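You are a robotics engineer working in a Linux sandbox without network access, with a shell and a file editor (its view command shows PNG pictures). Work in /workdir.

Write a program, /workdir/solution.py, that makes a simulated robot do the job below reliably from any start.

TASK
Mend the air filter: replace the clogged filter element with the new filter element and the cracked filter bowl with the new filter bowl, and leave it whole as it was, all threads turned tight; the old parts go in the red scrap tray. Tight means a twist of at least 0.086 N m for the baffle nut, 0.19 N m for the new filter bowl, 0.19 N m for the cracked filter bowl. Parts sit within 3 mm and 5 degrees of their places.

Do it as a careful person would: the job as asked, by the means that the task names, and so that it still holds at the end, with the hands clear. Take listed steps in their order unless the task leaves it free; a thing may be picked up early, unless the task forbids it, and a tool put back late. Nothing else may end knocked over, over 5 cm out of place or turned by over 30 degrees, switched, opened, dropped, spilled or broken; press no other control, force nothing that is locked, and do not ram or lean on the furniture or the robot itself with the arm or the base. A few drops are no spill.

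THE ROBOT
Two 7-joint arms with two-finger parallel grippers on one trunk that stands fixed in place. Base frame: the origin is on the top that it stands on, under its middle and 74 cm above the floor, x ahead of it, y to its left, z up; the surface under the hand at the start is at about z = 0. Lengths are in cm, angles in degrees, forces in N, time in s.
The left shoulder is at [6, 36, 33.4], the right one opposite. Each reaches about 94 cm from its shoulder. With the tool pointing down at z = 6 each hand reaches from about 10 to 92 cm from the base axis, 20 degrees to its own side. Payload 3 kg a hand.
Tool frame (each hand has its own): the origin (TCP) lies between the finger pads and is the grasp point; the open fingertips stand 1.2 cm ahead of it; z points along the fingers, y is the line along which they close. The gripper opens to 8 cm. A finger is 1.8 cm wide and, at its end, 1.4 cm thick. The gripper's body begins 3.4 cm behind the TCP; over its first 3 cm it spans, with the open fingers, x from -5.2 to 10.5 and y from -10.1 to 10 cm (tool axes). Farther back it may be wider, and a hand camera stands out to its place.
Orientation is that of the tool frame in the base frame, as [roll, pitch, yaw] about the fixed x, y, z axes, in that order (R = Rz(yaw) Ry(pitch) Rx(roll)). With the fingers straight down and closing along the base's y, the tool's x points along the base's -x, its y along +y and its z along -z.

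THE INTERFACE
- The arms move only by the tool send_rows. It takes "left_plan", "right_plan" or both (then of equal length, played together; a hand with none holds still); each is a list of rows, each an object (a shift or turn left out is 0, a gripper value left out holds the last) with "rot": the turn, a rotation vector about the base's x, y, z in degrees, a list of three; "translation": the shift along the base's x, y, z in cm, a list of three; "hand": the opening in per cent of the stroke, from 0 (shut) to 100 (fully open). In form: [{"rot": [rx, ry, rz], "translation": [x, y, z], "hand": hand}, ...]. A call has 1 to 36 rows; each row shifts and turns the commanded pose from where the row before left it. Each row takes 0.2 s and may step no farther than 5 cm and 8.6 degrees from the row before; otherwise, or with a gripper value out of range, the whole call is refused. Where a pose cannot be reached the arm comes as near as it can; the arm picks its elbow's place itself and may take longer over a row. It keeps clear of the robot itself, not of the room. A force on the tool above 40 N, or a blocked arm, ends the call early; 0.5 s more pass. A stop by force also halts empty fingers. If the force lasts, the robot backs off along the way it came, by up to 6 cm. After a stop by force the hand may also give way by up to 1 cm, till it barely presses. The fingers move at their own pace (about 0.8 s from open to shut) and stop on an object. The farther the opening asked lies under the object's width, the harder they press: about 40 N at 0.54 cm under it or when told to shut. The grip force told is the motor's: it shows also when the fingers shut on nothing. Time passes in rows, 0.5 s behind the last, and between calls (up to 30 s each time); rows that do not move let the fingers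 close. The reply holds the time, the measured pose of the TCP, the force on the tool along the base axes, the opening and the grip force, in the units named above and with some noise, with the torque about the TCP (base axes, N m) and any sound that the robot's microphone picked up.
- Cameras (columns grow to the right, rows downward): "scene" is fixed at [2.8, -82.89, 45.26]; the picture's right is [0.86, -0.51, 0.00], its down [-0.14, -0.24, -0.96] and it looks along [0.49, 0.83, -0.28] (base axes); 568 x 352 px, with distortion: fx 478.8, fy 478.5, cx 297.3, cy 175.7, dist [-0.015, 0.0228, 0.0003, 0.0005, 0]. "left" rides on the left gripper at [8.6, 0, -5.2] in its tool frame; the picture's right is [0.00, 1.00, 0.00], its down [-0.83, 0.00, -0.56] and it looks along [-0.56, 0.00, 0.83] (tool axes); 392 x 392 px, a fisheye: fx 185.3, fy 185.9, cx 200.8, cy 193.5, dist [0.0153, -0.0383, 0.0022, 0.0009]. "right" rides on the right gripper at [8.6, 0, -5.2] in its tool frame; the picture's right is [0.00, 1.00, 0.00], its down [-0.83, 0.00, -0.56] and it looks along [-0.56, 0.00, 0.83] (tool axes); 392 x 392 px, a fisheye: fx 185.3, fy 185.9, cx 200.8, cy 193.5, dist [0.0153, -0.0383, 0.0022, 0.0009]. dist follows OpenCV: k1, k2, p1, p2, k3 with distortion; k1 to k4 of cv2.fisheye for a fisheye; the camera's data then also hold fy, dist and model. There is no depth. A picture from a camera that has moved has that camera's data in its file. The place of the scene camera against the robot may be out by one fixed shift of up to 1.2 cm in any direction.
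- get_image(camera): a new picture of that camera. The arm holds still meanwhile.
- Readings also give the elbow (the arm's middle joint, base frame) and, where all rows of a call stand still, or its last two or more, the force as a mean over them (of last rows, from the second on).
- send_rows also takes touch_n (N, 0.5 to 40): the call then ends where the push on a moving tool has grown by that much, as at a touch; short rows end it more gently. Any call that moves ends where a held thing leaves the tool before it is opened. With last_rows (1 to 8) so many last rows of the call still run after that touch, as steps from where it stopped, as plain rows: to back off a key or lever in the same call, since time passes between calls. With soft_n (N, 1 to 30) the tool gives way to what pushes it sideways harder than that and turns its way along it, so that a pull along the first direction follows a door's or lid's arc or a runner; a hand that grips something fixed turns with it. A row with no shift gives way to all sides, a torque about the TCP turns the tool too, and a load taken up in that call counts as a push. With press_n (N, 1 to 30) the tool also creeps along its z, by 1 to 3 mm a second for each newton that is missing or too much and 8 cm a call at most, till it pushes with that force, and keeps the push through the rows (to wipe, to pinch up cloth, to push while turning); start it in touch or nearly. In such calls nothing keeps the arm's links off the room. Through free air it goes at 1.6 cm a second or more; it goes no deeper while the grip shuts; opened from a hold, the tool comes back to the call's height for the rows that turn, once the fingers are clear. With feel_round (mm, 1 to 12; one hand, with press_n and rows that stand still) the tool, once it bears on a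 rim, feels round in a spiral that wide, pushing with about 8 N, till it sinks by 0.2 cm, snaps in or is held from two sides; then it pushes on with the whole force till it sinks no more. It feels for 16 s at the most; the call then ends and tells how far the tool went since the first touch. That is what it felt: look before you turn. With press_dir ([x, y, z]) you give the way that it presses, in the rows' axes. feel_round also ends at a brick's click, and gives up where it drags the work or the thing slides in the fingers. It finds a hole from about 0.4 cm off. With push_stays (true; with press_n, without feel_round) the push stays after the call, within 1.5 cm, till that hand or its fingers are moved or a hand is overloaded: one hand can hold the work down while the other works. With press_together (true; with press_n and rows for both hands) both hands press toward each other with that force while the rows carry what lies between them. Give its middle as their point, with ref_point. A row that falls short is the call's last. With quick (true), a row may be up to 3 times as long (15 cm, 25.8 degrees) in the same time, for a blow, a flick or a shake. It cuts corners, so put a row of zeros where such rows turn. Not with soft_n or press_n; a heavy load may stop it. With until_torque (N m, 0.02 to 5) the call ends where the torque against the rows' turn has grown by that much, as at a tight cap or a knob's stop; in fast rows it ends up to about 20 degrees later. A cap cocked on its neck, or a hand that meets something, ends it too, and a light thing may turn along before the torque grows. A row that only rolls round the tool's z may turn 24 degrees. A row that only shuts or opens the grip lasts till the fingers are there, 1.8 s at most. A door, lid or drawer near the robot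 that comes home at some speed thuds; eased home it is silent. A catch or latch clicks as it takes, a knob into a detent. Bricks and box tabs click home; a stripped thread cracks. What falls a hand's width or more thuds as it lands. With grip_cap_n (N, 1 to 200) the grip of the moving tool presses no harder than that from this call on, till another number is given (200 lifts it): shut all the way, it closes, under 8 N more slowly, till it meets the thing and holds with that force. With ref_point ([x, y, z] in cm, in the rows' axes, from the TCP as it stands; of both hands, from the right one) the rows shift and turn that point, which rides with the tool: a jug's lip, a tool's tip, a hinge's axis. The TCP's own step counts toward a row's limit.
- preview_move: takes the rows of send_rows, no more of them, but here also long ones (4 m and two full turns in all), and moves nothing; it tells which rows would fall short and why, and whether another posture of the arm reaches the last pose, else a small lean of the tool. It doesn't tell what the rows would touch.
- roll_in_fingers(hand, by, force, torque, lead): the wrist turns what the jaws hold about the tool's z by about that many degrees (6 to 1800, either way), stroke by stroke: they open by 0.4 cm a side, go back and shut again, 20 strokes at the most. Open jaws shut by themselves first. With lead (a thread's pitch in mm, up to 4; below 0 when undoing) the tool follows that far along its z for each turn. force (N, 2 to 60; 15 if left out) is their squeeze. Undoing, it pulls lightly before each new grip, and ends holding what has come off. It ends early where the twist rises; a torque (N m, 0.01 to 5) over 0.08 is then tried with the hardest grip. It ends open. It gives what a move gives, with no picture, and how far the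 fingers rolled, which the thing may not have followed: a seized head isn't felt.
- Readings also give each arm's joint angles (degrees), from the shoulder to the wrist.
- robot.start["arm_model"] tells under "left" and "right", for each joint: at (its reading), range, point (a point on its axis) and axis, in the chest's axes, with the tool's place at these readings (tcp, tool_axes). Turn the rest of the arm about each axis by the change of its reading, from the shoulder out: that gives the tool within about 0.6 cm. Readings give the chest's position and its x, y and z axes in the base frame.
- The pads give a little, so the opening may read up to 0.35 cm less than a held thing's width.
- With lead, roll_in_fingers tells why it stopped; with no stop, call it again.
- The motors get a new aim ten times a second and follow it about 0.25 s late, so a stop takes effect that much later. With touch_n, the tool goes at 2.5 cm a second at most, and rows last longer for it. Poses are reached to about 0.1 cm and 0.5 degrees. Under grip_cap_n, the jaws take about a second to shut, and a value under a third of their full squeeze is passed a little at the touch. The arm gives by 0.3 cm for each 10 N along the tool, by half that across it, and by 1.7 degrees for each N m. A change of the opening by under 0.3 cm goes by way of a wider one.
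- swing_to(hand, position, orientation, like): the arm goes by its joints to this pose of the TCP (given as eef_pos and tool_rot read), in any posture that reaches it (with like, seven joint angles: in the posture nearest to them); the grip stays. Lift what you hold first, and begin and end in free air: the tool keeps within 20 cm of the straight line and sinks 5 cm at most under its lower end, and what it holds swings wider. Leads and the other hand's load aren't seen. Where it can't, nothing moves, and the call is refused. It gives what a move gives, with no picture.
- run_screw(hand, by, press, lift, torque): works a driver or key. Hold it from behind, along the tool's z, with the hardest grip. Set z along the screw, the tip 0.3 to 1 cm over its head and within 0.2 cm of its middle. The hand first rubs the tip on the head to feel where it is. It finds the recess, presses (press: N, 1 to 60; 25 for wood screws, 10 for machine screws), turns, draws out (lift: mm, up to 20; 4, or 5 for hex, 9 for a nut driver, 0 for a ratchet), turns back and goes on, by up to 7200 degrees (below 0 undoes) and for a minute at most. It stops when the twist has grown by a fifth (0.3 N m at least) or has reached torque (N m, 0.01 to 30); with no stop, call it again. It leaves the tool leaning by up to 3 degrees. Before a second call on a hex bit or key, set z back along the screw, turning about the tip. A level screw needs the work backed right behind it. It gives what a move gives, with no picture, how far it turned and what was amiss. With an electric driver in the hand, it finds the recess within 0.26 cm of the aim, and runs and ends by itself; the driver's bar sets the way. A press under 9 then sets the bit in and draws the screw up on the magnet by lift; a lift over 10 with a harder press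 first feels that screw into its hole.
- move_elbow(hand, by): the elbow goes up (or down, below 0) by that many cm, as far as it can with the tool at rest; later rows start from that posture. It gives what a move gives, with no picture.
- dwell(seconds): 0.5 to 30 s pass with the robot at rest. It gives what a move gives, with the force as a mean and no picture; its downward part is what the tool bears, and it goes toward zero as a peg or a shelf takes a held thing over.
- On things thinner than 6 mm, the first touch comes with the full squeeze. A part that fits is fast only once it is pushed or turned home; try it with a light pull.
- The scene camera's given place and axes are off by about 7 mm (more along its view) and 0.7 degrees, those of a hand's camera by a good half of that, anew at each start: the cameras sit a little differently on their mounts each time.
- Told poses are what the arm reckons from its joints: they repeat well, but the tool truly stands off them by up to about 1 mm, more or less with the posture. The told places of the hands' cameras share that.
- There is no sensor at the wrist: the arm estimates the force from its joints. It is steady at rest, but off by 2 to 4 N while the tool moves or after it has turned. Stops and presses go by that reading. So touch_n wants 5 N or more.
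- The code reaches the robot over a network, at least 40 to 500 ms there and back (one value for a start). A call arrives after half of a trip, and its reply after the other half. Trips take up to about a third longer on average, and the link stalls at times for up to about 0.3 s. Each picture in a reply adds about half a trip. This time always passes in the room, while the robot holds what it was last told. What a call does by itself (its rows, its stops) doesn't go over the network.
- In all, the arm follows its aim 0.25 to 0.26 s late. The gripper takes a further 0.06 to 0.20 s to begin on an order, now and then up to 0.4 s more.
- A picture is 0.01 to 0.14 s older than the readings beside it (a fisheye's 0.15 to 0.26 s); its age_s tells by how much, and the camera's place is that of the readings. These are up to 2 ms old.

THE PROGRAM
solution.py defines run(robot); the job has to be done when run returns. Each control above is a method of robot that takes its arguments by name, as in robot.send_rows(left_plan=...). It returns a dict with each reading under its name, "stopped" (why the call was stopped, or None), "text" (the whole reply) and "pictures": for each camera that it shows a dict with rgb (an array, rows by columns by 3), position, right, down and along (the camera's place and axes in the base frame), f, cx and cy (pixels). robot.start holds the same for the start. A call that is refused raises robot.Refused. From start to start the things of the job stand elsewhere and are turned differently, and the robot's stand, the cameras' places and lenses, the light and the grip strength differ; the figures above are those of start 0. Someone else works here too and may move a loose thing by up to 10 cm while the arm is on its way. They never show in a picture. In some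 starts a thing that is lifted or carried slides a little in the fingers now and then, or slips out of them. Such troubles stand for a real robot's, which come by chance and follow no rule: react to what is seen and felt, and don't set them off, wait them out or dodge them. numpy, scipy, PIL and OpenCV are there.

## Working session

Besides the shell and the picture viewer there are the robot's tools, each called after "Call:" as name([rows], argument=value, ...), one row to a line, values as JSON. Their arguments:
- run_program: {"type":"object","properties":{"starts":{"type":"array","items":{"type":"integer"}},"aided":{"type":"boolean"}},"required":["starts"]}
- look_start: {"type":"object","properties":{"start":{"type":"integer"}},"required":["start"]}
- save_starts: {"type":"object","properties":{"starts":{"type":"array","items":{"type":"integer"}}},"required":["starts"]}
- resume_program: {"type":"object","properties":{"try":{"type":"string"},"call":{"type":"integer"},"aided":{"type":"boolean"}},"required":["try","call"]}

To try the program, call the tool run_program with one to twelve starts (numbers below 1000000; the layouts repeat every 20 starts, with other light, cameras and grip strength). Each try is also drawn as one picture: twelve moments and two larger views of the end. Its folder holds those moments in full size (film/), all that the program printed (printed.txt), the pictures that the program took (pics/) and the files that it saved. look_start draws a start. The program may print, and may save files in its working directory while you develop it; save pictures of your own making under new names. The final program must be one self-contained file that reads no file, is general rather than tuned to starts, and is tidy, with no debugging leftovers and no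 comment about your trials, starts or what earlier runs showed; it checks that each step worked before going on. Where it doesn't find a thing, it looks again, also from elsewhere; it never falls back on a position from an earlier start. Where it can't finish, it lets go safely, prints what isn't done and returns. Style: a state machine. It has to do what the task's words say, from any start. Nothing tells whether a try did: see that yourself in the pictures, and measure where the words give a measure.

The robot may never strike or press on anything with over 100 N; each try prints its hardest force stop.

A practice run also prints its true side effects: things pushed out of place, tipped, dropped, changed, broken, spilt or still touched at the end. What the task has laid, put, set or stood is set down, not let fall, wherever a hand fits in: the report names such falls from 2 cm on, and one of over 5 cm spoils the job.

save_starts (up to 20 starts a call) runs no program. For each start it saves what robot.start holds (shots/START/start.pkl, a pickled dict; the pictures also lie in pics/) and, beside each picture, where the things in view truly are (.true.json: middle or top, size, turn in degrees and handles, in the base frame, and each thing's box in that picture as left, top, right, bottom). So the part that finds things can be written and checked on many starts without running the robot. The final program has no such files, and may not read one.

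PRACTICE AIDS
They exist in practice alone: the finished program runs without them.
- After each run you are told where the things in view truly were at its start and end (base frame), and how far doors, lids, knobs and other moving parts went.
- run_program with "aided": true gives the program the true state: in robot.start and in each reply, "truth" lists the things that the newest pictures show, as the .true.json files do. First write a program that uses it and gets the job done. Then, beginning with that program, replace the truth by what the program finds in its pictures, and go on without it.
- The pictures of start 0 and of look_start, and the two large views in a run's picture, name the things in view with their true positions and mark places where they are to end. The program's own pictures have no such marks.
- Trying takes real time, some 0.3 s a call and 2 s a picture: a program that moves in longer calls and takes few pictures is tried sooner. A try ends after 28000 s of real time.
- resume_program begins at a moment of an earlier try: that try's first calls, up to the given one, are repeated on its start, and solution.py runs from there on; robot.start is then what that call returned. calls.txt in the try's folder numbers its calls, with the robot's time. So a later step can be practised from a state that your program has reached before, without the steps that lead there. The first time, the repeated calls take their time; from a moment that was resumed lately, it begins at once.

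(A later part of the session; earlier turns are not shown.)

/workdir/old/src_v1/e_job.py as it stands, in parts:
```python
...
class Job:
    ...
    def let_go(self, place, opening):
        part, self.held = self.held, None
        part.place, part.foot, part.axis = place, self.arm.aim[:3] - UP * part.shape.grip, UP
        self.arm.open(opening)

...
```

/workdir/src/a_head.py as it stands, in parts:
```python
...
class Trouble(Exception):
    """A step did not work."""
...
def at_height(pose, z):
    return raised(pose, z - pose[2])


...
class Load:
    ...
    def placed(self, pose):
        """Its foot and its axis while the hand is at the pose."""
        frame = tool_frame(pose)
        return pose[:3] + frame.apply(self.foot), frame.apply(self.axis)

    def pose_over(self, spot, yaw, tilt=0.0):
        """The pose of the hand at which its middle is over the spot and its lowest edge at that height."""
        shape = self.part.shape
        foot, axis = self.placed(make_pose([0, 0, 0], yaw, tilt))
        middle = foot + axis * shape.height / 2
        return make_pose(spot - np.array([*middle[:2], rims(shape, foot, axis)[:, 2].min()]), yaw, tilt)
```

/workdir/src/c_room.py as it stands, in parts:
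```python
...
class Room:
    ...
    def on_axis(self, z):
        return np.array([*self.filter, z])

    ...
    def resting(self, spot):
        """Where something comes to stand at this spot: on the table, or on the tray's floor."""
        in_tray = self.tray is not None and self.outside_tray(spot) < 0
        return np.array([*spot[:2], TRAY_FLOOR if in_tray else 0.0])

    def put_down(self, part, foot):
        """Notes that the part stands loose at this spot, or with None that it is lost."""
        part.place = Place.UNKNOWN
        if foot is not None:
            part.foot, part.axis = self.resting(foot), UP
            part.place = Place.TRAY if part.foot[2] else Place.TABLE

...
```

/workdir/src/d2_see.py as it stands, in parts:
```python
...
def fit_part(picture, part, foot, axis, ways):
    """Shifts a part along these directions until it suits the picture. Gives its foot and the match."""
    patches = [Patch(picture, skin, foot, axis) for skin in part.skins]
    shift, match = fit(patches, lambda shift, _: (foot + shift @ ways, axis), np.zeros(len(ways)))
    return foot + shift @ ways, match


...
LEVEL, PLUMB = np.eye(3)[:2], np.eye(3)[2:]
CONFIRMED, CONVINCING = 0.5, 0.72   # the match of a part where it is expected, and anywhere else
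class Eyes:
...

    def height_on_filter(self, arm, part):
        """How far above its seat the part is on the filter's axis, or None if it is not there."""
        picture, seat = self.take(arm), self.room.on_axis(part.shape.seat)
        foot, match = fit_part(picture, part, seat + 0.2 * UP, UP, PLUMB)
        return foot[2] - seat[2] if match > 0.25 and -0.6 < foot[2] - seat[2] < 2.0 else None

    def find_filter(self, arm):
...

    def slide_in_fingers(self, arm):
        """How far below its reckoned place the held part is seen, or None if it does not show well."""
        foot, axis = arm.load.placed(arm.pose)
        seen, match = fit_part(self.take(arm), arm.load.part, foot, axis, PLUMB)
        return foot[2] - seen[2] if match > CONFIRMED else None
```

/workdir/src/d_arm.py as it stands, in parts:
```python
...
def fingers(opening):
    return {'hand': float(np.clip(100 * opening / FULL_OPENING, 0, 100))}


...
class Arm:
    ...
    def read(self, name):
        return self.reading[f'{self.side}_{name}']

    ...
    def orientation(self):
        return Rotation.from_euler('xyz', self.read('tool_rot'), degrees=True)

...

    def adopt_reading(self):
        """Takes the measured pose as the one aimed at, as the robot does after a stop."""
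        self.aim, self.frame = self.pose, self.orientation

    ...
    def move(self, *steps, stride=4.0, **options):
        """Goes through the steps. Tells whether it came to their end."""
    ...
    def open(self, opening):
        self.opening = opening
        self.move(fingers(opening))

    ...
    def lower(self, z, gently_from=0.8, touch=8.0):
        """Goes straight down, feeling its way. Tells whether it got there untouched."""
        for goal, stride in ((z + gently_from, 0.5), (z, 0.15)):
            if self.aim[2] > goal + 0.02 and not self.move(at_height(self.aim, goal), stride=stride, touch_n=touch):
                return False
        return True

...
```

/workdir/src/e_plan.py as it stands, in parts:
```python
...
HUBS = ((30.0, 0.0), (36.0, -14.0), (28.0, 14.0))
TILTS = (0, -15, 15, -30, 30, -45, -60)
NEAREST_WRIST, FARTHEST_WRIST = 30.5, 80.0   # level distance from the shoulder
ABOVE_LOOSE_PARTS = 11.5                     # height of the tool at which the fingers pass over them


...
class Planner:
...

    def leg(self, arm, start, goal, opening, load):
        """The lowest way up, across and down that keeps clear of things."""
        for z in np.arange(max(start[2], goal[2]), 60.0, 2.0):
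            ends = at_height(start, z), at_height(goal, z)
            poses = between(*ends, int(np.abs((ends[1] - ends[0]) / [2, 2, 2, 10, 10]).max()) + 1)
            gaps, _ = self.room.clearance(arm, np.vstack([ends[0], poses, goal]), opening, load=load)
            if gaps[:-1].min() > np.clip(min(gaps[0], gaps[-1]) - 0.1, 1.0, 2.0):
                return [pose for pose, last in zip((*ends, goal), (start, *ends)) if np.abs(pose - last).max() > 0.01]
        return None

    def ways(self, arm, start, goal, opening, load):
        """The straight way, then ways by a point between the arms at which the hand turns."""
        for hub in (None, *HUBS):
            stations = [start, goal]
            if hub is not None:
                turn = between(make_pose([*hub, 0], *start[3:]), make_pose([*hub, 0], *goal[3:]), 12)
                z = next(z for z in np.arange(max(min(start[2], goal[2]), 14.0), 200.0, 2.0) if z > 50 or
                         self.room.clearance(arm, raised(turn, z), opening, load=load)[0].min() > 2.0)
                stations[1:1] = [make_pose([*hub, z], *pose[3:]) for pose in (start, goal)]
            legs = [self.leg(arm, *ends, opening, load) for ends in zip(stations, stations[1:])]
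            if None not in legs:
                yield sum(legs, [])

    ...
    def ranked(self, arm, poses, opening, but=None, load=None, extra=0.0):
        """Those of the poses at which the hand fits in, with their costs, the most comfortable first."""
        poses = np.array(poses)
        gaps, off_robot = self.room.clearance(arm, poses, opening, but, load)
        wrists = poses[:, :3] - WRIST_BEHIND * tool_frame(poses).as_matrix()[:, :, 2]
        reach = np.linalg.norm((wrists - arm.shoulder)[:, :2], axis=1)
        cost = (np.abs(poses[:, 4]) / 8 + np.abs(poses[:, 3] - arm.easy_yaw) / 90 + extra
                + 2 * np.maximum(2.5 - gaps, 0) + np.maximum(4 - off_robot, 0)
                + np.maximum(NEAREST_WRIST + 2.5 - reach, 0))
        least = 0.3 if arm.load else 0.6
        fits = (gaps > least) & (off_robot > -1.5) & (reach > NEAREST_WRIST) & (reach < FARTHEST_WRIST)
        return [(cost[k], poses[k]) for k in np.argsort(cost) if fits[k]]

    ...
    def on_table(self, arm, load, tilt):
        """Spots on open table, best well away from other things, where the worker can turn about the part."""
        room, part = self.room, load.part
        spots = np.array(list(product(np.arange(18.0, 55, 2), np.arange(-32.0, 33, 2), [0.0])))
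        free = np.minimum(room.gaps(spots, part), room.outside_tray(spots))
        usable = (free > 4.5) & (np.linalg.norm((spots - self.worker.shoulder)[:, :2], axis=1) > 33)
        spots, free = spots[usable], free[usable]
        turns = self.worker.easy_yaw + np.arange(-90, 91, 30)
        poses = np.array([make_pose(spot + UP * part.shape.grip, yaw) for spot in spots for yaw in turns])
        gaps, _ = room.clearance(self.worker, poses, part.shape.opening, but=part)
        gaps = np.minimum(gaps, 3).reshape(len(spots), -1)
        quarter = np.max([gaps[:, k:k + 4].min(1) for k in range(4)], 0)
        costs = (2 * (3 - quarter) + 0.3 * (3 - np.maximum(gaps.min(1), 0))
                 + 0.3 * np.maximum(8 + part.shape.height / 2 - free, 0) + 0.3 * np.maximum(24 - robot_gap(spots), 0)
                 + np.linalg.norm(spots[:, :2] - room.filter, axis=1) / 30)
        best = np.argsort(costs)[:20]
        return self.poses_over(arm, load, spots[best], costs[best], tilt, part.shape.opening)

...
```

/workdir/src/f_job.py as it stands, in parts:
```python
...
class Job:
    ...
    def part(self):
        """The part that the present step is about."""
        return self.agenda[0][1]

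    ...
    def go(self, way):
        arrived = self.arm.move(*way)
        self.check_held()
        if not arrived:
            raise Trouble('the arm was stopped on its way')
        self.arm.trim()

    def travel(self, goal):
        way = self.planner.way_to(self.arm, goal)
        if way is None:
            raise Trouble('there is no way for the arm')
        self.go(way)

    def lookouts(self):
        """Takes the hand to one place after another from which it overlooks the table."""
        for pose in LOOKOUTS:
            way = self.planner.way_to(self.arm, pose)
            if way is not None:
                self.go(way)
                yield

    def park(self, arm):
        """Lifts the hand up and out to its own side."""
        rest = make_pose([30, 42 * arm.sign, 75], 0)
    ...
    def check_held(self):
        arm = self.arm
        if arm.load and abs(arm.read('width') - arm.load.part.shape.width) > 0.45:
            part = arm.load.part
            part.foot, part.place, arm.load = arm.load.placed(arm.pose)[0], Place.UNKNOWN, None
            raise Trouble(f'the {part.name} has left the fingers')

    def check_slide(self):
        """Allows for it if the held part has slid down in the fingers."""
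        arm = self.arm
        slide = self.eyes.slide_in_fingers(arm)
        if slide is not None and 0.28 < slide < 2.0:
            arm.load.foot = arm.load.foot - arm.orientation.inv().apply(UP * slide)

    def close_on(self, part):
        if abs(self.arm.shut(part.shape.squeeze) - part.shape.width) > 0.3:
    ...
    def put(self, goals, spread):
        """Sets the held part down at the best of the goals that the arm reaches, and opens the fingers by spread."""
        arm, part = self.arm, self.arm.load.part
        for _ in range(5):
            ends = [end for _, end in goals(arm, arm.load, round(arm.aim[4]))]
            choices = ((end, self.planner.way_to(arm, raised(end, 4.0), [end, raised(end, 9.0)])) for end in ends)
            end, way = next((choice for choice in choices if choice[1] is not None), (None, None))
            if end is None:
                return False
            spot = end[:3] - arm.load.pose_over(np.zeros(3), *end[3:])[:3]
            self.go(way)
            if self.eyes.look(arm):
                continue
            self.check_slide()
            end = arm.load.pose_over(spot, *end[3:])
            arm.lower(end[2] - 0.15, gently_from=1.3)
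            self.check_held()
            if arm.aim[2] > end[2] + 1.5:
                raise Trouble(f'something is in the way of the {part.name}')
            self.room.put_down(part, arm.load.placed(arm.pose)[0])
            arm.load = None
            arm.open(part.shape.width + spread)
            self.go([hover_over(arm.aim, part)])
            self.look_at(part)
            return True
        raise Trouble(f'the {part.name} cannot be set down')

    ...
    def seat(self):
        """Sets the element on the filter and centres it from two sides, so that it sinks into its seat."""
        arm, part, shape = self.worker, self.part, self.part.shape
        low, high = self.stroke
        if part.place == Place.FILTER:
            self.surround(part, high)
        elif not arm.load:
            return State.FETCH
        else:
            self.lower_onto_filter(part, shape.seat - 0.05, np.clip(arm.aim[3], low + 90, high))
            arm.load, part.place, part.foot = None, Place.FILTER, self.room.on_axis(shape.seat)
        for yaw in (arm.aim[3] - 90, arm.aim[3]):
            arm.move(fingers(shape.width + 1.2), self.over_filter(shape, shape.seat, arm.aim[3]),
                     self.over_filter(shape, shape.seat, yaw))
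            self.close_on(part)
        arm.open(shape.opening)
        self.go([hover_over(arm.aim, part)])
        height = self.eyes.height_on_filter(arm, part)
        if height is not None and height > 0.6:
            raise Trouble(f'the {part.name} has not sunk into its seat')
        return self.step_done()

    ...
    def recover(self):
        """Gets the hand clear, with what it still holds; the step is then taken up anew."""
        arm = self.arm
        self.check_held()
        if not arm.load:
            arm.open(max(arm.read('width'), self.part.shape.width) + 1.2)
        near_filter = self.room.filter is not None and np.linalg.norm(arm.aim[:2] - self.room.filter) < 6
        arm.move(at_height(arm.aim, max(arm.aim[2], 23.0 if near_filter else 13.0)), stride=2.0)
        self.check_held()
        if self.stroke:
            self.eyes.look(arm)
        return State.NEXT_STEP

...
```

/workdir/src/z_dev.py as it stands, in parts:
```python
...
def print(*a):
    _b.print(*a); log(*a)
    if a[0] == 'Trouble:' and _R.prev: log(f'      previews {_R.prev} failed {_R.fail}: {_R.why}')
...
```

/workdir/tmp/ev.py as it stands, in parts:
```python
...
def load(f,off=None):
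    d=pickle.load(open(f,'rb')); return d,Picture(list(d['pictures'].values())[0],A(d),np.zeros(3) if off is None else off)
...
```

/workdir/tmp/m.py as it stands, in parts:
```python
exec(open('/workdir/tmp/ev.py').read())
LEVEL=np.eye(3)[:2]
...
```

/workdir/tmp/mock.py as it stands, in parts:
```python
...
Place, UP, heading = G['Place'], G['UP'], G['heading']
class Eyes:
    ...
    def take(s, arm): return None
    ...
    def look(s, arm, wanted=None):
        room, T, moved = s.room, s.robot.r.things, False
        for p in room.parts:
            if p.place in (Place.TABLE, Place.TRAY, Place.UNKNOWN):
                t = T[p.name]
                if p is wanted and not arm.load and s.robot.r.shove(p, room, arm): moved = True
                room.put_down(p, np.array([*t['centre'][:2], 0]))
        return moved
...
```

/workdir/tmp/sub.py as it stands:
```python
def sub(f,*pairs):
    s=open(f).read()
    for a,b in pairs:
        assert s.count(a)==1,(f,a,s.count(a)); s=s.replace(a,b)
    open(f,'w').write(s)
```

```bash
cd /workdir && cat src/z_dev.py tmp/mock.py build_aided.sh build_final.sh tmp/sub.py tmp/ev.py tmp/show.sh
```

```text
# ---- development wrapper
import pickle as _pickle, time as _time, builtins as _b, sys as _sys
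_LOG = open('log.txt', 'w')
def log(*a):
    _b.print(*a, file=_LOG, flush=True)
def print(*a):
    _b.print(*a); log(*a)
    if a[0] == 'Trouble:' and _R.prev: log(f'      previews {_R.prev} failed {_R.fail}: {_R.why}')
class _Log:
    def __init__(s, robot):
        s.r = robot; s.start = robot.start; s.Refused = robot.Refused; s.n = 0; s.k = 0; s.last = robot.start; s.prev = 0; s.fail = 0; s.side = 'right'; s.job = None; s.why = ''; s.T = {}
    def __getattr__(s, name):
        def f(**k):
            r = getattr(s.r, name)(**k); s.n += 1
            if name == 'preview_move':
                s.prev += 1
                if 'every row is in reach' not in r:
                    s.fail += 1; s.why = r['text'][-170:].replace('\n', ' ')
                return r
            if s.prev:
                if s.fail: log(f'      previews {s.prev} failed {s.fail}: {s.why}')
                s.prev = s.fail = 0
            if name == 'get_image':
                s.k += 1
                room = s.job.room; ld = s.job.arm.load; part = s.job.part
                tag = _sys._getframe(3).f_code.co_name.replace('_g', '') if _sys._getframe(2).f_code.co_name == '_g' else _sys._getframe(2).f_code.co_name
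                state = dict(filter=room.filter, tray=room.tray, leaflet=room.leaflet, parts={p.name: (p.place.name, p.foot, p.axis) for p in room.parts}, load=ld and (ld.part.name, ld.foot, ld.axis), side=s.job.arm.side, opening=s.job.arm.opening, mount=getattr(s.job.eyes, 'mount_errors', None))
                _pickle.dump(dict(pictures=r['pictures'], truth=r.get('truth'), tag=tag + ' ' + part.name, state=state, reading={a: b for a, b in s.last.items() if a not in ('pictures', 'text', 'arm_model')}), open(f'p{s.k:03d}.pkl', 'wb'))
                s.T = {t['name']: t for t in r.get('truth') or []}
                log(f'{s.n:4d} PIC p{s.k:03d} {tag}', s.truth(part, ld))
                return r
            s.last = r
            h = k.get('hand') or ('left' if 'left_plan' in k else 'right' if 'right_plan' in k else s.side); s.side = h
            plan = k.get(h + '_plan', [])
            opts = {a: b for a, b in k.items() if 'plan' not in a and name != 'swing_to'}
            extra = {a: b for a, b in r.items() if not a.startswith(('left_', 'right_', 'chest', 'pic', 'text', 'truth', 'time', 'stopped', 'left j', 'right j', 'stops so', 'head'))}
            e = r[h + '_tool_rot']
            line = [f"{s.n:4d} {r['time']:6.1f} {h[0]} n{len(plan)}", r[h + '_eef_pos'], 'yaw %.0f tilt %.0f' % ((e[2] % 360) - 180, e[1]), 'F', r[h + '_force'], 'Tz', r[h + '_wrist_torque'][2], 'w', r[h + '_width'], r[h + '_finger_force'], opts or '', ('STOP ' + r['stopped']) if r['stopped'] else '', extra or '']
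            odd = (r['stopped'] and 'changed by' not in r['stopped'] and 'twist' not in r['stopped']) or any(a not in ('fingers rolled', 'strokes') for a in extra)
            (print if odd else log)(*line)
            return r
        return f
    def foot(s, part):
        t = s.T.get(part.name)
        return t and np.array([*t['centre'][:2], t['foot_top_z'][0]])
    def truth(s, part, ld):
        t = s.T.get(part.name); out = ''
        if t:
            out = f" {t['centre']} tilt {t['tilt']} z {t['foot_top_z']}"
            if ld:
                arm = s.job.arm
                off = arm.orientation.inv().apply(np.array(t['centre']) - arm.position) - (ld.foot + ld.axis * ld.part.shape.height / 2)
                out += ' INHAND %s' % np.round(off, 2)
                if np.abs(off).max() > 0.25 or t['tilt'] > 1: print(f'#SLID p{s.k:03d}', part.name, np.round(off, 2), t['tilt'])
        return out
def _trace(name):
    f = getattr(Job, name)
    def g(self, *a, **k):
        log('==', name, self.part.name if self.agenda else '', 'cpu %.0f' % _time.process_time())
        if name in ('search', 'give_up'): _b.print(name, end=' ')
        return f(self, *a, **k)
    setattr(Job, name, g)
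for _s in State:
    if _s not in (State.DONE, State.NEXT_STEP): _trace(_s.name.lower())
def _watch(name):
    f = getattr(Eyes, name)
    def _g(self, arm, *a):
        out = f(self, arm, *a); part = _R.job.part
        errs = {p.name: np.round(p.foot - _R.foot(p), 2) for p in self.room.parts if p.place in (Place.TABLE, Place.TRAY) and p.name in _R.T}
        log('      ->', name, out if not isinstance(out, float) else round(out, 2), errs.get(part.name, ''), self.mount_errors[arm.side] if name == 'calibrate' else '')
        if name == 'look' and out: _b.print('moved', end=' ')
        if name == 'slide_in_fingers' and out and out > .28: _b.print('slide%.2f' % out, end=' ')
        if name == 'height_on_filter': _b.print('h' + ('%.2f' % out if out is not None else '?'), end=' ')
        if name == 'look':
            for n, e in errs.items():
                if np.abs(e).max() > (0.45 if a and a[0].name == n else 1.5): print(f'#OFF p{_R.k:03d}', n, e)
        return out
    setattr(Eyes, name, _g)
for _n in ('look', 'slide_in_fingers', 'height_on_filter', 'is_between_fingers', 'calibrate', 'survey'): _watch(_n)
_l = Job.lift
def _lift(self, part):
    _b.print('^%s' % (part.name[:1] + part.name.split()[-1][:1]) + ('L' if self.arm.side == 'left' else '') + ('(%.0f)' % self.arm.aim[4] if abs(self.arm.aim[4]) > 2 else ''), end=' '); _l(self, part)
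Job.lift = _lift
def run(robot):
    np.set_printoptions(precision=2, suppress=True)
    global _R
    _R = r = _Log(robot); r.job = Job(r); r.job.run()
import sys, pickle, json, glob, os, time, numpy as np
from scipy.spatial.transform import Rotation as R
os.makedirs('/tmp/mock', exist_ok=True); os.chdir('/tmp/mock')
src = open('/workdir/solution.py').read()
G = {}; exec(compile(src, 'solution.py', 'exec'), G)
G['_pickle'] = type('P', (), dict(dump=staticmethod(lambda *a: None)))
Place, UP, heading = G['Place'], G['UP'], G['heading']
class Eyes:
    def __init__(s, robot, room): s.robot, s.room, s.overviews = robot, room, []
    def take(s, arm): return None
    def find(s, *a): return None
    def look(s, arm, wanted=None):
        room, T, moved = s.room, s.robot.r.things, False
        for p in room.parts:
            if p.place in (Place.TABLE, Place.TRAY, Place.UNKNOWN):
                t = T[p.name]
                if p is wanted and not arm.load and s.robot.r.shove(p, room, arm): moved = True
                room.put_down(p, np.array([*t['centre'][:2], 0]))
        return moved
    def survey(s, arm):
        room, T = s.room, s.robot.r.things; s.overviews.append(1)
        room.set_filter(np.array(T[room.old_bowl.name]['centre'][:2])); room.far_edge = room.filter[0] + 40
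        t = T['red scrap tray']; room.tray = np.array([*t.get('top', t.get('centre'))[:2], t['yaw']])
        t = T['leaflet']; yaw = t['yaw'] + 90; room.leaflet = np.array([*(np.array(t['centre']) - heading(yaw) * 9.65)[:2], yaw])
        s.look(arm); return True
    def calibrate(s, *a): pass
    def find_filter(s, *a): pass
    def is_between_fingers(s, *a): return True
    def height_on_filter(s, *a): return 0
    def slide_in_fingers(s, *a): return 0
G['Eyes'] = Eyes
SHOVE = float(os.environ.get('SHOVE', 0)); rng = np.random.default_rng(int(os.environ.get('SEED', 0)))
class Mock:
    def shove(s, p, room, arm):
        if p.place != Place.TABLE or rng.random() >= SHOVE or p.name in s.turn or sys._getframe(3).f_code.co_name != 'approach': return False
        s.turn[p.name] = 1
        for _ in range(50):
            q = p.foot + heading(rng.uniform(0, 360)) * rng.uniform(8, 10)
            if min(room.gaps(q + UP * .3, p), room.outside_tray(q), G['robot_gap'](q)) > p.shape.radius + 1.5:
                s.things[p.name]['centre'][:2] = list(q[:2]); print('shove', q[:2], end=' '); return True
    def swing_to(s, **k): return s.reply()
    class Refused(Exception): pass
    def __init__(s, n):
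        s.start = pickle.load(open(f'/workdir/shots/{n}/start.pkl', 'rb'))
        s.things = {}
        for f in glob.glob(f'/workdir/shots/{n}/pics/*.true.json'):
            for t in json.load(open(f))['things']: s.things[t['name']] = t
        L = LAY[n]
        def part(name, xy, z, h): s.things[name] = dict(name=name, centre=[*xy, z + h / 2], foot_top_z=[z, z + h], tilt=0, yaw=0, h=h)
        part('cracked filter bowl', L[0], 9, 8.6); part('baffle nut', L[0], 13.6, 1.6); part('clogged filter element', L[0], 10.4, 3.2)
        part('new filter element', L[1], 0, 3.2); part('new filter bowl', L[2], 0, 8.6)
        s.things.setdefault('red scrap tray', dict(name='red scrap tray', top=[*L[3], .4], yaw=-90))
        s.p = {h: np.array(s.start[h + '_eef_pos'], float) for h in ('left', 'right')}
        s.r = {h: R.from_euler('xyz', s.start[h + '_tool_rot'], degrees=True) for h in ('left', 'right')}
        s.w = dict(left=8, right=8); s.held = None; s.t = 0; s.turn = {}
    def reply(s):
        d = dict(stopped=None, text='', time=s.t, truth=list(s.things.values()), pictures={})
        for h in s.p:
            d.update({h + '_eef_pos': list(np.round(s.p[h], 2)), h + '_tool_rot': list(s.r[h].as_euler('xyz', degrees=True)), h + '_force': [0, 0, s.fz], h + '_wrist_torque': [0, 0, 0], h + '_width': s.w[h], h + '_finger_force': 0})
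        return d
    fz = 0
    def get_image(s, camera): return s.reply()
    def preview_move(s, **k):
        (h, plan), = k.items(); h = h[:-5]; p, r = s.p[h].copy(), s.r[h]
        sh = np.array([6, 36 if h == 'left' else -36, 33.4])
        for row in plan:
            for _ in range(10):
                p = p + np.array(row.get('translation', [0, 0, 0])) / 10; r = R.from_rotvec(np.array(row.get('rot', [0, 0, 0])) / 10, degrees=True) * r
                w = p - 20.7 * r.as_matrix()[:, 2]
                if np.linalg.norm(w - sh) < 30.1 or np.hypot(*w[:2]) < 8: return dict(text='no')
        return {'every row is in reach': True}
    def roll_in_fingers(s, **k):
        d = s.reply(); d['stopped'] = 'twist'; d['fingers rolled'] = 2; return d
    def send_rows(s, **k):
        h = 'left' if 'left_plan' in k else 'right'
        for row in k[h + '_plan']:
            t = np.array(row.get('translation', [0, 0, 0.])); s.p[h] = s.p[h] + t; s.t += .2
            s.r[h] = R.from_rotvec(row.get('rot', [0, 0, 0]), degrees=True) * s.r[h]
            if s.held:
                T = s.things[s.held]; T['centre'] = list(np.array(T['centre']) + t); T['foot_top_z'] = [z + t[2] for z in T['foot_top_z']]
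            if 'hand' in row:
                s.w[h] = row['hand'] * .08; s.held = None
                if row['hand'] == 0:
                    s.held = job.job.part.name; s.w[h] = job.job.part.shape.width; T = s.things[s.held]; T['centre'] = [*s.p[h][:2], T['centre'][2]]
        s.fz = -10 if len(k[h + '_plan']) == 2 and k[h + '_plan'][1] == {} and 'translation' in k[h + '_plan'][0] and job.job.agenda[0][0].name == 'START_THREAD' else 0
        return s.reply()
LAY = [eval('[' + l.replace(';', ',') + ']') for l in '''(32,16);(50.5,12.1);(23.9,-2.9);(32,-15)|(27,21);(27.2,5);(36.5,12.4);(27,-10)|(32,11);(26.3,.2);(17.1,-.6);(32,-20)|(27,11);(11.5,2.6);(37.6,7.8);(38.6,-12.3)|(17,21);(29.9,24);(21.4,9.2);(19.3,-3.4)|(32,6);(47.5,-17.5);(9.8,-2.9);(32,-25)|(32,16);(27.7,1.2);(40.8,.5);(32,-15)|(32,16);(23.9,24.4);(30.6,3.4);(32,-15)|(17,16);(9.3,1.1);(32.4,-.2);(17,-15)|(22,16);(11.6,11.7);(34.8,8.8);(30.3,-9.7)|(32,6);(29.4,17.2);(50.8,-11.1);(27.6,-17.8)|(22,6);(31.5,7.6);(12.5,10);(22,-25)|(32,21);(22.4,19.5);(33.9,33.2);(32,-10)|(27,21);(16.7,13.6);(36.2,16.8);(27,-10)|(17,11);(1.5,10.1);(18.1,-2);(17,-20)|(27,6);(37,2.8);(37.7,-4.5);(32.2,-19.7)|(12,6);(15.9,-3.4);(24.1,4.2);(7.7,-17.3)|(27,11);(34.1,18.9);(28,-6.7);(27,-20)|(22,11);(26.4,-4.1);(9,4.6);(22,-20)|(22,16);(8.7,20.1);(34.1,1.2);(16.8,-1.8)'''.split('|')]
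if __name__ == '__main__':
  np.set_printoptions(precision=1, suppress=True)
  for n in [int(a) for a in sys.argv[1:] if a != '-v'] or range(20):
    t = time.time(); print(n, end=': ')
    G['_R'] = job = G['_Log'](Mock(n)); job.job = G['Job'](job); job.job.run(); print(job.job.stroke, end=' ')
    print('%.0fs' % (time.time() - t))
cd /workdir; cat src/a_head.py src/c_room.py src/d_arm.py src/d2_see.py src/e_plan.py src/f_job.py src/z_dev.py > solution.py
cd /workdir; cat src/a_head.py src/c_room.py src/d_arm.py src/d2_see.py src/e_plan.py src/f_job.py > solution.py
def sub(f,*pairs):
    s=open(f).read()
    for a,b in pairs:
        assert s.count(a)==1,(f,a,s.count(a)); s=s.replace(a,b)
    open(f,'w').write(s)
import sys, pickle, glob, numpy as np, time
src=''.join(open(f'/workdir/src/{n}.py').read() for n in ('a_head','c_room','d_arm','d2_see'))
exec(src)
np.set_printoptions(precision=2,suppress=True,linewidth=200)
class A(Arm):
    def __init__(s,d): s.side=d['state']['side']; s.reading=d['reading']
def load(f,off=None):
    d=pickle.load(open(f,'rb')); return d,Picture(list(d['pictures'].values())[0],A(d),np.zeros(3) if off is None else off)
def tfoot(d,n):
    t=[t for t in d['truth'] if t['name']==n]
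    return np.array([*t[0]['centre'][:2],t[0]['foot_top_z'][0]]) if t else None
RUNS=sorted(glob.glob('/workdir/runs/02[12]_*'))
cut -c1-${2:-170} $1/log.txt | sed "s/{'grip_cap_n': /cap/; s/{'touch_n': 8.0}/T/; s/STOP stopped in row.*changed.*/TOUCH/" | awk '{printf "%s%s", ($1=="off"?" ":"\n"), $0}' | sed 's/  */ /g; s/,//g'
```

```bash
cd /workdir && sh tmp/show.sh runs/024_start156 220 | tail -70
```

```text
== recover new filter element cpu 24
 previews 4 failed 4: left hand would fall short: row 1 (row 1: the arm is stretched; short by 4.4 cm and 0.0 degrees; another posture of the arm reaches the last pose)
 187 373.1 l n1 [37.97 -26.05 12.98] yaw -90 tilt -30 F [-3.1 1.7 -1.5] Tz -0.24 w 7.96 0.0 
 188 374.2 l n1 [37.97 -26.05 12.98] yaw -90 tilt -30 F [-3.2 2.0 -1.5] Tz -0.23 w 7.96 0.1 
 189 PIC p031 look [37.8 -26.0 1.6] tilt 0 z [0.0 3.2]
 -> look False [-0.38 -0.11 0. ] 
== seat new filter element cpu 24
== fetch new filter element cpu 24
Trouble: there is no way for the arm
 previews 4 failed 4: left hand would fall short: row 1 (row 1: the arm is stretched; short by 4.4 cm and 0.0 degrees; another posture of the arm reaches the last pose)
== recover new filter element cpu 25
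 previews 4 failed 4: left hand would fall short: row 1 (row 1: the arm is stretched; short by 4.4 cm and 0.0 degrees; another posture of the arm reaches the last pose)
 194 378.2 l n1 [37.97 -26.05 12.98] yaw -90 tilt -30 F [-2.7 1.2 -1.6] Tz -0.2 w 7.96 0.0 
 195 379.2 l n1 [37.98 -26.05 12.99] yaw -90 tilt -30 F [-2.2 1.4 -1.7] Tz -0.14 w 7.96 0.0 
 196 PIC p032 look [37.8 -26.0 1.6] tilt 0 z [0.0 3.2]
 -> look False [-0.38 -0.11 0. ] 
== seat new filter element cpu 25
== fetch new filter element cpu 25
Trouble: there is no way for the arm
 previews 4 failed 4: left hand would fall short: row 1 (row 1: the arm is stretched; short by 4.4 cm and 0.0 degrees; another posture of the arm reaches the last pose)
== recover new filter element cpu 25
 previews 4 failed 4: left hand would fall short: row 1 (row 1: the arm is stretched; short by 4.4 cm and 0.0 degrees; another posture of the arm reaches the last pose)
 201 383.2 l n1 [37.97 -26.05 12.98] yaw -90 tilt -30 F [-0.9 1.4 -1.7] Tz -0.07 w 7.96 0.0 
 202 384.3 l n1 [37.98 -26.05 12.98] yaw -90 tilt -30 F [-0.7 1.3 -2.0] Tz -0.08 w 7.96 0.1 
 203 PIC p033 look [37.8 -26.0 1.6] tilt 0 z [0.0 3.2]
 -> look False [-0.38 -0.11 0. ] 
== seat new filter element cpu 26
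== fetch new filter element cpu 26
Trouble: there is no way for the arm
 previews 4 failed 4: left hand would fall short: row 1 (row 1: the arm is stretched; short by 4.4 cm and 0.0 degrees; another posture of the arm reaches the last pose)
== recover new filter element cpu 26
 previews 4 failed 4: left hand would fall short: row 1 (row 1: the arm is stretched; short by 4.4 cm and 0.0 degrees; another posture of the arm reaches the last pose)
 208 388.4 l n1 [37.98 -26.05 12.98] yaw -90 tilt -30 F [-0.1 1.1 -2.5] Tz -0.05 w 7.96 0.1 
 209 389.4 l n1 [37.97 -26.05 12.98] yaw -90 tilt -30 F [0.5 1.3 -2.7] Tz -0.06 w 7.96 0.0 
 210 PIC p034 look [37.8 -26.0 1.6] tilt 0 z [0.0 3.2]
 -> look False [-0.38 -0.11 0. ] 
== seat new filter element cpu 27
== fetch new filter element cpu 27
Trouble: there is no way for the arm
 previews 4 failed 4: left hand would fall short: row 1 (row 1: the arm is stretched; short by 4.4 cm and 0.0 degrees; another posture of the arm reaches the last pose)
== recover new filter element cpu 27
 previews 4 failed 4: left hand would fall short: row 1 (row 1: the arm is stretched; short by 4.4 cm and 0.0 degrees; another posture of the arm reaches the last pose)
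 215 393.3 l n1 [37.97 -26.05 12.98] yaw -90 tilt -30 F [0.2 0.7 -2.1] Tz -0.12 w 7.96 0.1 
 216 394.4 l n1 [37.97 -26.05 12.98] yaw -90 tilt -30 F [0.3 0.8 -1.8] Tz -0.13 w 7.96 0.0 
 217 PIC p035 look [37.8 -26.0 1.6] tilt 0 z [0.0 3.2]
 -> look False [-0.38 -0.11 0. ] 
== seat new filter element cpu 28
== fetch new filter element cpu 28
Trouble: there is no way for the arm
 previews 4 failed 4: left hand would fall short: row 1 (row 1: the arm is stretched; short by 4.4 cm and 0.0 degrees; another posture of the arm reaches the last pose)
== recover new filter element cpu 28
 previews 4 failed 4: left hand would fall short: row 1 (row 1: the arm is stretched; short by 4.4 cm and 0.0 degrees; another posture of the arm reaches the last pose)
 222 398.6 l n1 [37.97 -26.05 12.99] yaw -90 tilt -30 F [0.0 0.5 -1.3] Tz -0.16 w 7.96 0.0 
 223 399.7 l n1 [37.98 -26.05 12.98] yaw -90 tilt -30 F [-0.2 0.6 -1.3] Tz -0.16 w 7.96 0.2 
 224 PIC p036 look [37.8 -26.0 1.6] tilt 0 z [0.0 3.2]
 -> look False [-0.38 -0.11 0. ] 
== seat new filter element cpu 29
== fetch new filter element cpu 29
Trouble: there is no way for the arm
 previews 4 failed 4: left hand would fall short: row 1 (row 1: the arm is stretched; short by 4.4 cm and 0.0 degrees; another posture of the arm reaches the last pose)
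== give_up new filter element cpu 29
 previews 4 failed 4: left hand would fall short: row 1 (row 1: the arm is stretched; short by 4.4 cm and 0.0 degrees; another posture of the arm reaches the last pose)
 229 403.5 l n1 [37.98 -26.05 12.99] yaw -90 tilt -30 F [0.0 0.1 -1.3] Tz -0.12 w 7.96 0.0 
 230 405.4 l n9 [37.9 -25.92 21.44] yaw -90 tilt -30 F [0.0 -0.2 -1.7] Tz -0.03 w 7.96 0.0 {'left hand out of reach approached as far as the arm can': 'row 5 (row 5: the arm is stretched; short by 1.0 cm and 0.0 
Not done: seat (new filter element)
Not done: start thread (baffle nut)
Not done: tighten (baffle nut)
Not done: start thread (new filter bowl)
Not done: tighten (new filter bowl)
Not done: inspect (new filter bowl)
```

```bash
cd /workdir && cp -r src old/src_ctx4 && cat > tmp/e1.py <<'EOF'
import sys; sys.path.insert(0,'/workdir/tmp')
from sub import sub
sub('/workdir/src/e_plan.py',
('''NEAREST_WRIST, FARTHEST_WRIST = 30.5, 80.0   # level distance from the shoulder
ABOVE_LOOSE_PARTS = 11.5                     # height of the tool at which the fingers pass over them
''','''NEAREST_WRIST, EASY_WRIST, FARTHEST_WRIST = 30.5, 66.0, 77.0   # level distance from the shoulder
ABOVE_LOOSE_PARTS = 11.5   # height of the tool at which the fingers pass over them
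'''),
('''    def leg(self, arm, start, goal, opening, load):
        """The lowest way up, across and down that keeps clear of things."""
        for z in np.arange(max(start[2], goal[2]), 60.0, 2.0):
''','''    def leg(self, arm, start, goal, opening, load, level):
        """The lowest way across that keeps clear of things, from the level of the higher or of the lower end on."""
        for z in np.arange(level(start[2], goal[2]), 60.0, 2.0):
'''),
('''        for hub in (None, *HUBS):
''','''        for level, hub in product((max, min), (None, *HUBS)):
'''),
('''self.leg(arm, *ends, opening, load) for''','''self.leg(arm, *ends, opening, load, level) for'''),
('''                + np.maximum(NEAREST_WRIST + 2.5 - reach, 0))''','''                + np.maximum(NEAREST_WRIST + 2.5 - reach, 0) + np.maximum(reach - EASY_WRIST, 0) / 3)'''),
('''        usable = (free > 4.5) & (np.linalg.norm((spots - self.worker.shoulder)[:, :2], axis=1) > 33)
''','''        usable = (free > 4.5) & (self.worker.distance(spots) > 33)
'''),
('''        reach = np.linalg.norm((wrists - arm.shoulder)[:, :2], axis=1)
''','''        reach = arm.distance(wrists)
'''),
('''                 + np.linalg.norm(spots[:, :2] - room.filter, axis=1) / 30)''','''                 + np.linalg.norm(spots[:, :2] - room.filter, axis=1) / 30
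                 + np.maximum(arm.distance(spots) - EASY_WRIST + 10, 0) / 5)'''),
)
sub('/workdir/src/d_arm.py',
('''    def adopt_reading(self):''','''    def distance(self, points):
        """The level distance of each point from the shoulder."""
        return np.linalg.norm((points - self.shoulder)[:, :2], axis=1)

    def adopt_reading(self):'''))
sub('/workdir/src/d2_see.py',
('''    def height_on_filter(self, arm, part):
        """How far above its seat the part is on the filter's axis, or None if it is not there."""
        picture, seat = self.take(arm), self.room.on_axis(part.shape.seat)
        foot, match = fit_part(picture, part, seat + 0.2 * UP, UP, PLUMB)
        return foot[2] - seat[2] if match > 0.25 and -0.6 < foot[2] - seat[2] < 2.0 else None
''','''    def height_above(self, arm, part, spot):
        """How far the foot of the part is above the spot, or None if it is not there."""
        foot, match = fit_part(self.take(arm), part, spot + 0.2 * UP, UP, PLUMB)
        return foot[2] - spot[2] if match > 0.25 and -0.8 < foot[2] - spot[2] < 2.0 else None

    def height_on_filter(self, arm, part):
        return self.height_above(arm, part, self.room.on_axis(part.shape.seat))
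'''),
('''
    def slide_in_fingers(self, arm):
        """How far below its reckoned place the held part is seen, or None if it does not show well."""
        foot, axis = arm.load.placed(arm.pose)
        seen, match = fit_part(self.take(arm), arm.load.part, foot, axis, PLUMB)
        return foot[2] - seen[2] if match > CONFIRMED else None
''',''))
sub('/workdir/src/f_job.py',
('''    def check_slide(self):
        """Allows for it if the held part has slid down in the fingers."""
        arm = self.arm
        slide = self.eyes.slide_in_fingers(arm)
        if slide is not None and 0.28 < slide < 2.0:
            arm.load.foot = arm.load.foot - arm.orientation.inv().apply(UP * slide)

''','''    def let_go(self):
        """Opens the fingers, if they are shut, just enough to free what is between them."""
        if self.arm.read('finger_force') > 2.0:
            self.arm.open(max(self.arm.read('width'), self.part.shape.width) + 1.2)

'''),
('''            spot = end[:3] - arm.load.pose_over(np.zeros(3), *end[3:])[:3]
            self.go(way)
            if self.eyes.look(arm):
                continue
            self.check_slide()
            end = arm.load.pose_over(spot, *end[3:])
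            arm.lower(end[2] - 0.15, gently_from=1.3)
            self.check_held()
            if arm.aim[2] > end[2] + 1.5:
                raise Trouble(f'something is in the way of the {part.name}')
            self.room.put_down(part, arm.load.placed(arm.pose)[0])
''','''            self.go(way)
            if self.eyes.look(arm):
                continue
            arm.lower(end[2] - 0.15, gently_from=1.3)
            self.check_held()
            spot = self.room.resting(arm.load.placed(arm.pose)[0])
            if arm.aim[2] > end[2] + 1.2:
                height = self.eyes.height_above(arm, part, spot)
                if height is None or height > 0.9:
                    raise Trouble(f'something is in the way of the {part.name}')
            self.room.put_down(part, spot)
'''),
('''        self.check_slide()
        self.go([arm.load.pose_over(self.room.on_axis(part.shape.clear), yaw)])
''','''        self.go([arm.load.pose_over(self.room.on_axis(part.shape.clear + 0.5), yaw)])
'''),
('''        if not arm.load:
            arm.open(max(arm.read('width'), self.part.shape.width) + 1.2)
        near_filter''','''        if not arm.load:
            self.let_go()
        near_filter'''),
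('''                arm.open(max(arm.read('width'), self.part.shape.width) + 1.2)
            arm.move(at_height(arm.aim, max(arm.aim[2], 30.0))''','''                self.let_go()
            arm.move(at_height(arm.aim, max(arm.aim[2], 30.0))'''),
)
sub('/workdir/src/z_dev.py',
("        if name == 'slide_in_fingers' and out and out > .28: _b.print('slide%.2f' % out, end=' ')\n",""),
("if name == 'height_on_filter':","if name == 'height_above':"),
("('look', 'slide_in_fingers', 'height_on_filter',","('look', 'height_above',"))
sub('/workdir/tmp/mock.py',
("    def slide_in_fingers(s, *a): return 0\n","    def height_above(s, *a): return 0\n"),
("if np.linalg.norm(w - sh) < 30.1 or np.hypot(*w[:2]) < 8: return dict(text='no')",
 "z = r.as_matrix()[:, 2]; u = sh - w; u = u - z * (u @ z); W = w + 8.8 * u / np.linalg.norm(u)\n                if np.linalg.norm(w - sh) < 30.1 or np.hypot(*w[:2]) < 8 or np.linalg.norm(W - sh) > 71.2: return dict(text='no')"))
EOF
python3 tmp/e1.py && sh build_aided.sh && nproc && time python3 tmp/mock.py
```

```text
2
0: ^cb ^bn ^ce ^cb ^ne ^bn ^nb The filter is mended.
(0.0, 180.0) 4s
1: ^cb ^bn ^ce ^cb ^ne ^bn ^nb The filter is mended.
(0.0, 180.0) 3s
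2: ^cb ^bn ^ce ^cb ^ne ^bn ^nb The filter is mended.
(0.0, 180.0) 4s
3: ^cb ^bn ^ce ^cb ^ne ^bn ^nb The filter is mended.
(0.0, 180.0) 4s
4: ^cb ^bn ^ce ^cb ^ne ^bn ^nb The filter is mended.
(0.0, 180.0) 4s
5: ^cb ^bn ^ce ^cb(-15) ^ne ^bn ^nb The filter is mended.
(0.0, 180.0) 4s
6: ^cb ^bn ^ce ^cb ^ne ^bn ^nb The filter is mended.
(0.0, 180.0) 4s
7: ^cb ^bn ^ce ^cb ^ne ^bn ^nb The filter is mended.
(0.0, 180.0) 4s
8: ^cb ^bn ^ce(-15) ^cb(-30) ^ne ^bn ^nb The filter is mended.
(0.0, 180.0) 4s
9: ^cb ^bn ^ce ^cb ^ne ^bn ^nb The filter is mended.
(0.0, 180.0) 4s
10: ^cb ^bn ^ce ^cb(-15) ^ne ^bn ^nb The filter is mended.
(0.0, 180.0) 4s
11: ^cb ^bn ^ceL ^cbL ^ne(15) ^ne ^bn ^nb The filter is mended.
(0.0, 180.0) 5s
12: ^cb ^bn ^ce ^cb ^ne(15) ^ne ^bn ^nb The filter is mended.
(0.0, 180.0) 6s
13: ^cb ^bn ^ce ^cb ^ne ^bn ^nb The filter is mended.
(0.0, 180.0) 5s
14: ^cb ^bn ^ce(-30) ^cbL ^ne(-15) ^ne ^bn ^nb The filter is mended.
(0.0, 180.0) 7s
15: ^cb ^bn ^ce ^cb ^ne(-45) ^ne ^bn ^nb The filter is mended.
(0.0, 180.0) 4s
16: ^cb ^bn ^ceL ^cbL ^neL(-30) ^ne ^bn ^nb The filter is mended.
(0.0, 180.0) 3s
17: ^cb ^bn ^ce ^cb(-15) ^ne ^bn ^nb The filter is mended.
(0.0, 180.0) 3s
18: ^cb ^bn ^ce(-15) ^cbL ^ne ^bn ^nb The filter is mended.
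(0.0, 180.0) 4s
19: ^cb ^bn ^ce ^cb ^ne ^bn ^nb The filter is mended.
(0.0, 180.0) 4s
real	1m27.290s
user	1m25.411s
sys	0m1.171s
```

```bash
cd /workdir && (SHOVE=0.6 SEED=1 python3 tmp/mock.py > tmp/o0.txt 2>&1 & SHOVE=0.6 SEED=2 python3 tmp/mock.py > tmp/o1.txt 2>&1; wait); cat tmp/o0.txt tmp/o1.txt | tr '\n' ' ' | sed 's/The filter is mended. (0.0, 180.0)/OK/g; s/s \([0-9]*\): /s\n\1: /g' | cut -c1-420
```

```text
0: ^cb ^bn ^ce shove [ 60.2 -24.7] ^cb ^ne shove [36.3 -0.5] ^bn shove [19.3  5.5] ^nb OK 5s
1: ^cb ^bn ^ce shove [48.5  4.2] ^cb shove [17.3  5.9] ^ne ^bn shove [38.   3.3] ^nb OK 4s
2: ^cb ^bn ^ce shove [ 60.6 -18.5] ^cb shove [26.5 -8.1] ^ne ^bn ^nb OK 6s
3: ^cb ^bn ^ce shove [ 50.5 -27.2] ^cb ^ne shove [52.8 -4.1] ^bn ^nb OK 5s
4: ^cb ^bn ^ce shove [33.8 -9.4] ^cb shove [30.2 33.5] ^ne ^bn shove [28.7 14.9] ^nb OK 5s
5: ^cb ^bn ^ce shove [ 60.2 -36.9] ^cb(-15) shove [ 56.  -17.7] ^ne shove [17.5 27.5] ^bn shove [  5.3 -10.6] ^nb(-15) ^nb OK 9s
6: ^cb ^bn ^ce shove [ 58.5 -16.7] ^cb shove [24.2  9.6] ^ne ^bn ^nb OK 5s
7: ^cb ^bn ^ce ^cb ^ne shove [ 47.9 -27.8] ^bn shove [21.  3.] ^nb OK 4s
8: ^cb ^bn ^ce(-15) shove [ 44.6 -17.9] ^cb(-30) ^ne shove [ 39.1 -40.3] ^bn shove [37.2 -7.6] ^nb OK 5s
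9: ^cb ^bn ^ce shove [ 44.8 -13.8] ^cb shove [ 5.7 18.9] ^ne shove [ 32.  -32.2] ^bn(-15) ^bn ^nb OK 8s
10: ^cb ^bn ^ce ^cb(-15) shove [26.1 26.6] ^ne ^bn ^nb OK 4s
11: ^cb ^bn ^ceL shove [21.7 -7.1] ^cbL shove [33.1 16.6] ^ne ^ne ^bn ^nb OK 8s
12: ^cb ^bn ^ce ^cb shove [13.2 17.1] ^ne ^ne shove [ 47.8 -28.1] ^bn ^nb OK 8s
13: ^cb ^bn ^ce shove [ 44.3 -12.4] ^cb shove [ 8.  11.6] ^ne ^bn ^nb OK 5s
14: ^cb ^bn ^ce(-30) ^cbL shove [ 7.9 16. ] ^ne(-15) ^ne shove [ 42. -24.] ^bn ^nb OK 8s
15: ^cb ^bn ^ce shove [ 48.7 -25.6] ^cb shove [44.3  6.9] ^ne ^ne shove [ 63.6 -30.7] ^bn(30) ^bn ^nb OK 8s
16: ^cb ^bn ^ceL shove [ 30.9 -22. ] ^cbL ^neL(-30) shove [ 32.  -26.3] ^ne(-15) ^ne ^bn ^nb OK 7s
17: ^cb ^bn ^ce ^cb(-15) shove [38.4 26.3] ^ne shove [ 35.2 -31.9] ^bn(15) ^bn ^nb OK 6s
18: ^cb ^bn ^ce(-15) shove [ 35.8 -17.8] ^cbL ^ne ^bn shove [11.  12.6] ^nb OK 4s
19: ^cb ^bn ^ce shove [ 28.8 -20.2] ^cb(-15) shove [11.6 12.1] ^ne ^bn ^nb OK 4s
0: ^cb ^bn ^ce ^cb shove [42.9  6.5] ^ne shove [42.5 11.2] ^bn shove [15.4  0.9] ^nb OK 5s
1: ^cb ^bn ^ce ^cb shove [17.4  4.3] ^ne shove [ 53.9 -24.1] ^bn shove [43.5  6.2] ^nb OK 4s
2: ^cb ^bn ^ce shove [ 43.9 -27.4] ^cb ^ne ^bn ^nb OK 5s
3: ^cb ^bn ^ce shove [ 33.7 -33.2] ^cb(-15) shove [ 8.8 -5.9] ^ne(-15) ^ne ^bn shove [40.4 15.7] ^nb OK 9s
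4: ^cb ^bn ^ce shove [44.1 -9.1] ^cb shove [31.3 33.3] ^ne shove [ 35.7 -25.8] ^bn shove [30.7 12.7] ^nb OK 5s
5: ^cb ^bn ^ce shove [ 48.  -23.3] ^cb(-15) shove [ 55.4 -19.4] ^ne shove [19.1  9.9] ^bn shove [  5.  -11.5] ^nb(-30) ^nb OK 8s
6: ^cb ^bn ^ce shove [ 51.7 -12.8] ^cb shove [18.5 -1.6] ^ne ^bn ^nb OK 5s
7: ^cb ^bn ^ce ^cb shove [22.  16.2] ^ne(15) ^ne shove [ 47.8 -37.2] ^bn shove [21.2  5.5] ^nb OK 8s
8: ^cb ^bn ^ce(-15) shove [ 30.5 -22.7] ^cb(-30) shove [15.9 -4.3] ^ne shove [ 31.  -36.2] ^bn(-30) ^bn shove [31.9  8.6] ^nb OK 8s
9: ^cb ^bn ^ce shove [ 38.7 -23.1] ^cb ^ne ^bn ^nb OK 5s
10: ^cb ^bn ^ce shove [ 50.7 -34.7] ^cb(-15) ^ne ^bn ^nb OK 5s
11: ^cb ^bn ^ceL shove [21.5 -8.3] ^cbL shove [35.5 16.3] ^ne ^ne shove [31.2 30. ] ^bn ^nb OK 8s
12: ^cb ^bn ^ce shove [43.8 -9.7] ^cb ^ne(15) shove [40.2  1.3] ^ne shove [ 46.8 -13.6] ^bn shove [34.3 42.2] ^nb(30) ^nb OK 9s
13: ^cb ^bn ^ce shove [54.6 -7.4] ^cb shove [13.3 22.6] ^ne shove [ 38.5 -15.8] ^bn shove [39.9 24.6] ^nb OK 5s
14: ^cb ^bn ^ce(-30) ^cbL shove [-4.1 18. ] ^ne ^ne shove [ 45.7 -22.4] ^bn ^nb OK 7s
15: ^cb ^bn ^ce shove [ 49.8 -26.4] ^cb shove [44.   8.3] ^ne ^ne ^bn ^nb OK 5s
16: ^cb ^bn ^ceL ^cbL ^neL(-30) ^ne shove [13.1 16.4] ^bn shove [22.5 -4.8] ^nb OK 3s
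17: ^cb ^bn ^ce ^cb(-15) shove [37.6 11. ] Trouble: the new filter element is out of reach Trouble: the new filter element is out of reach Trouble: the new filter element is out of reach Trouble: the new filter element is out of reach Trouble: the new filter element is out of reach Trouble: the new filter element is out of reach Trouble: the new filter element is out of reach give_up Not done: seat (new filter elemen
18: ^cb ^bn ^ce(-15) shove [ 32.4 -10.3] ^cbL ^ne ^bn ^nb OK 4s
19: ^cb ^bn ^ce shove [ 40.7 -19.5] ^cb ^ne shove [ 54.  -28.4] ^bn shove [35.9 -8.1] ^nb OK 5s 
```

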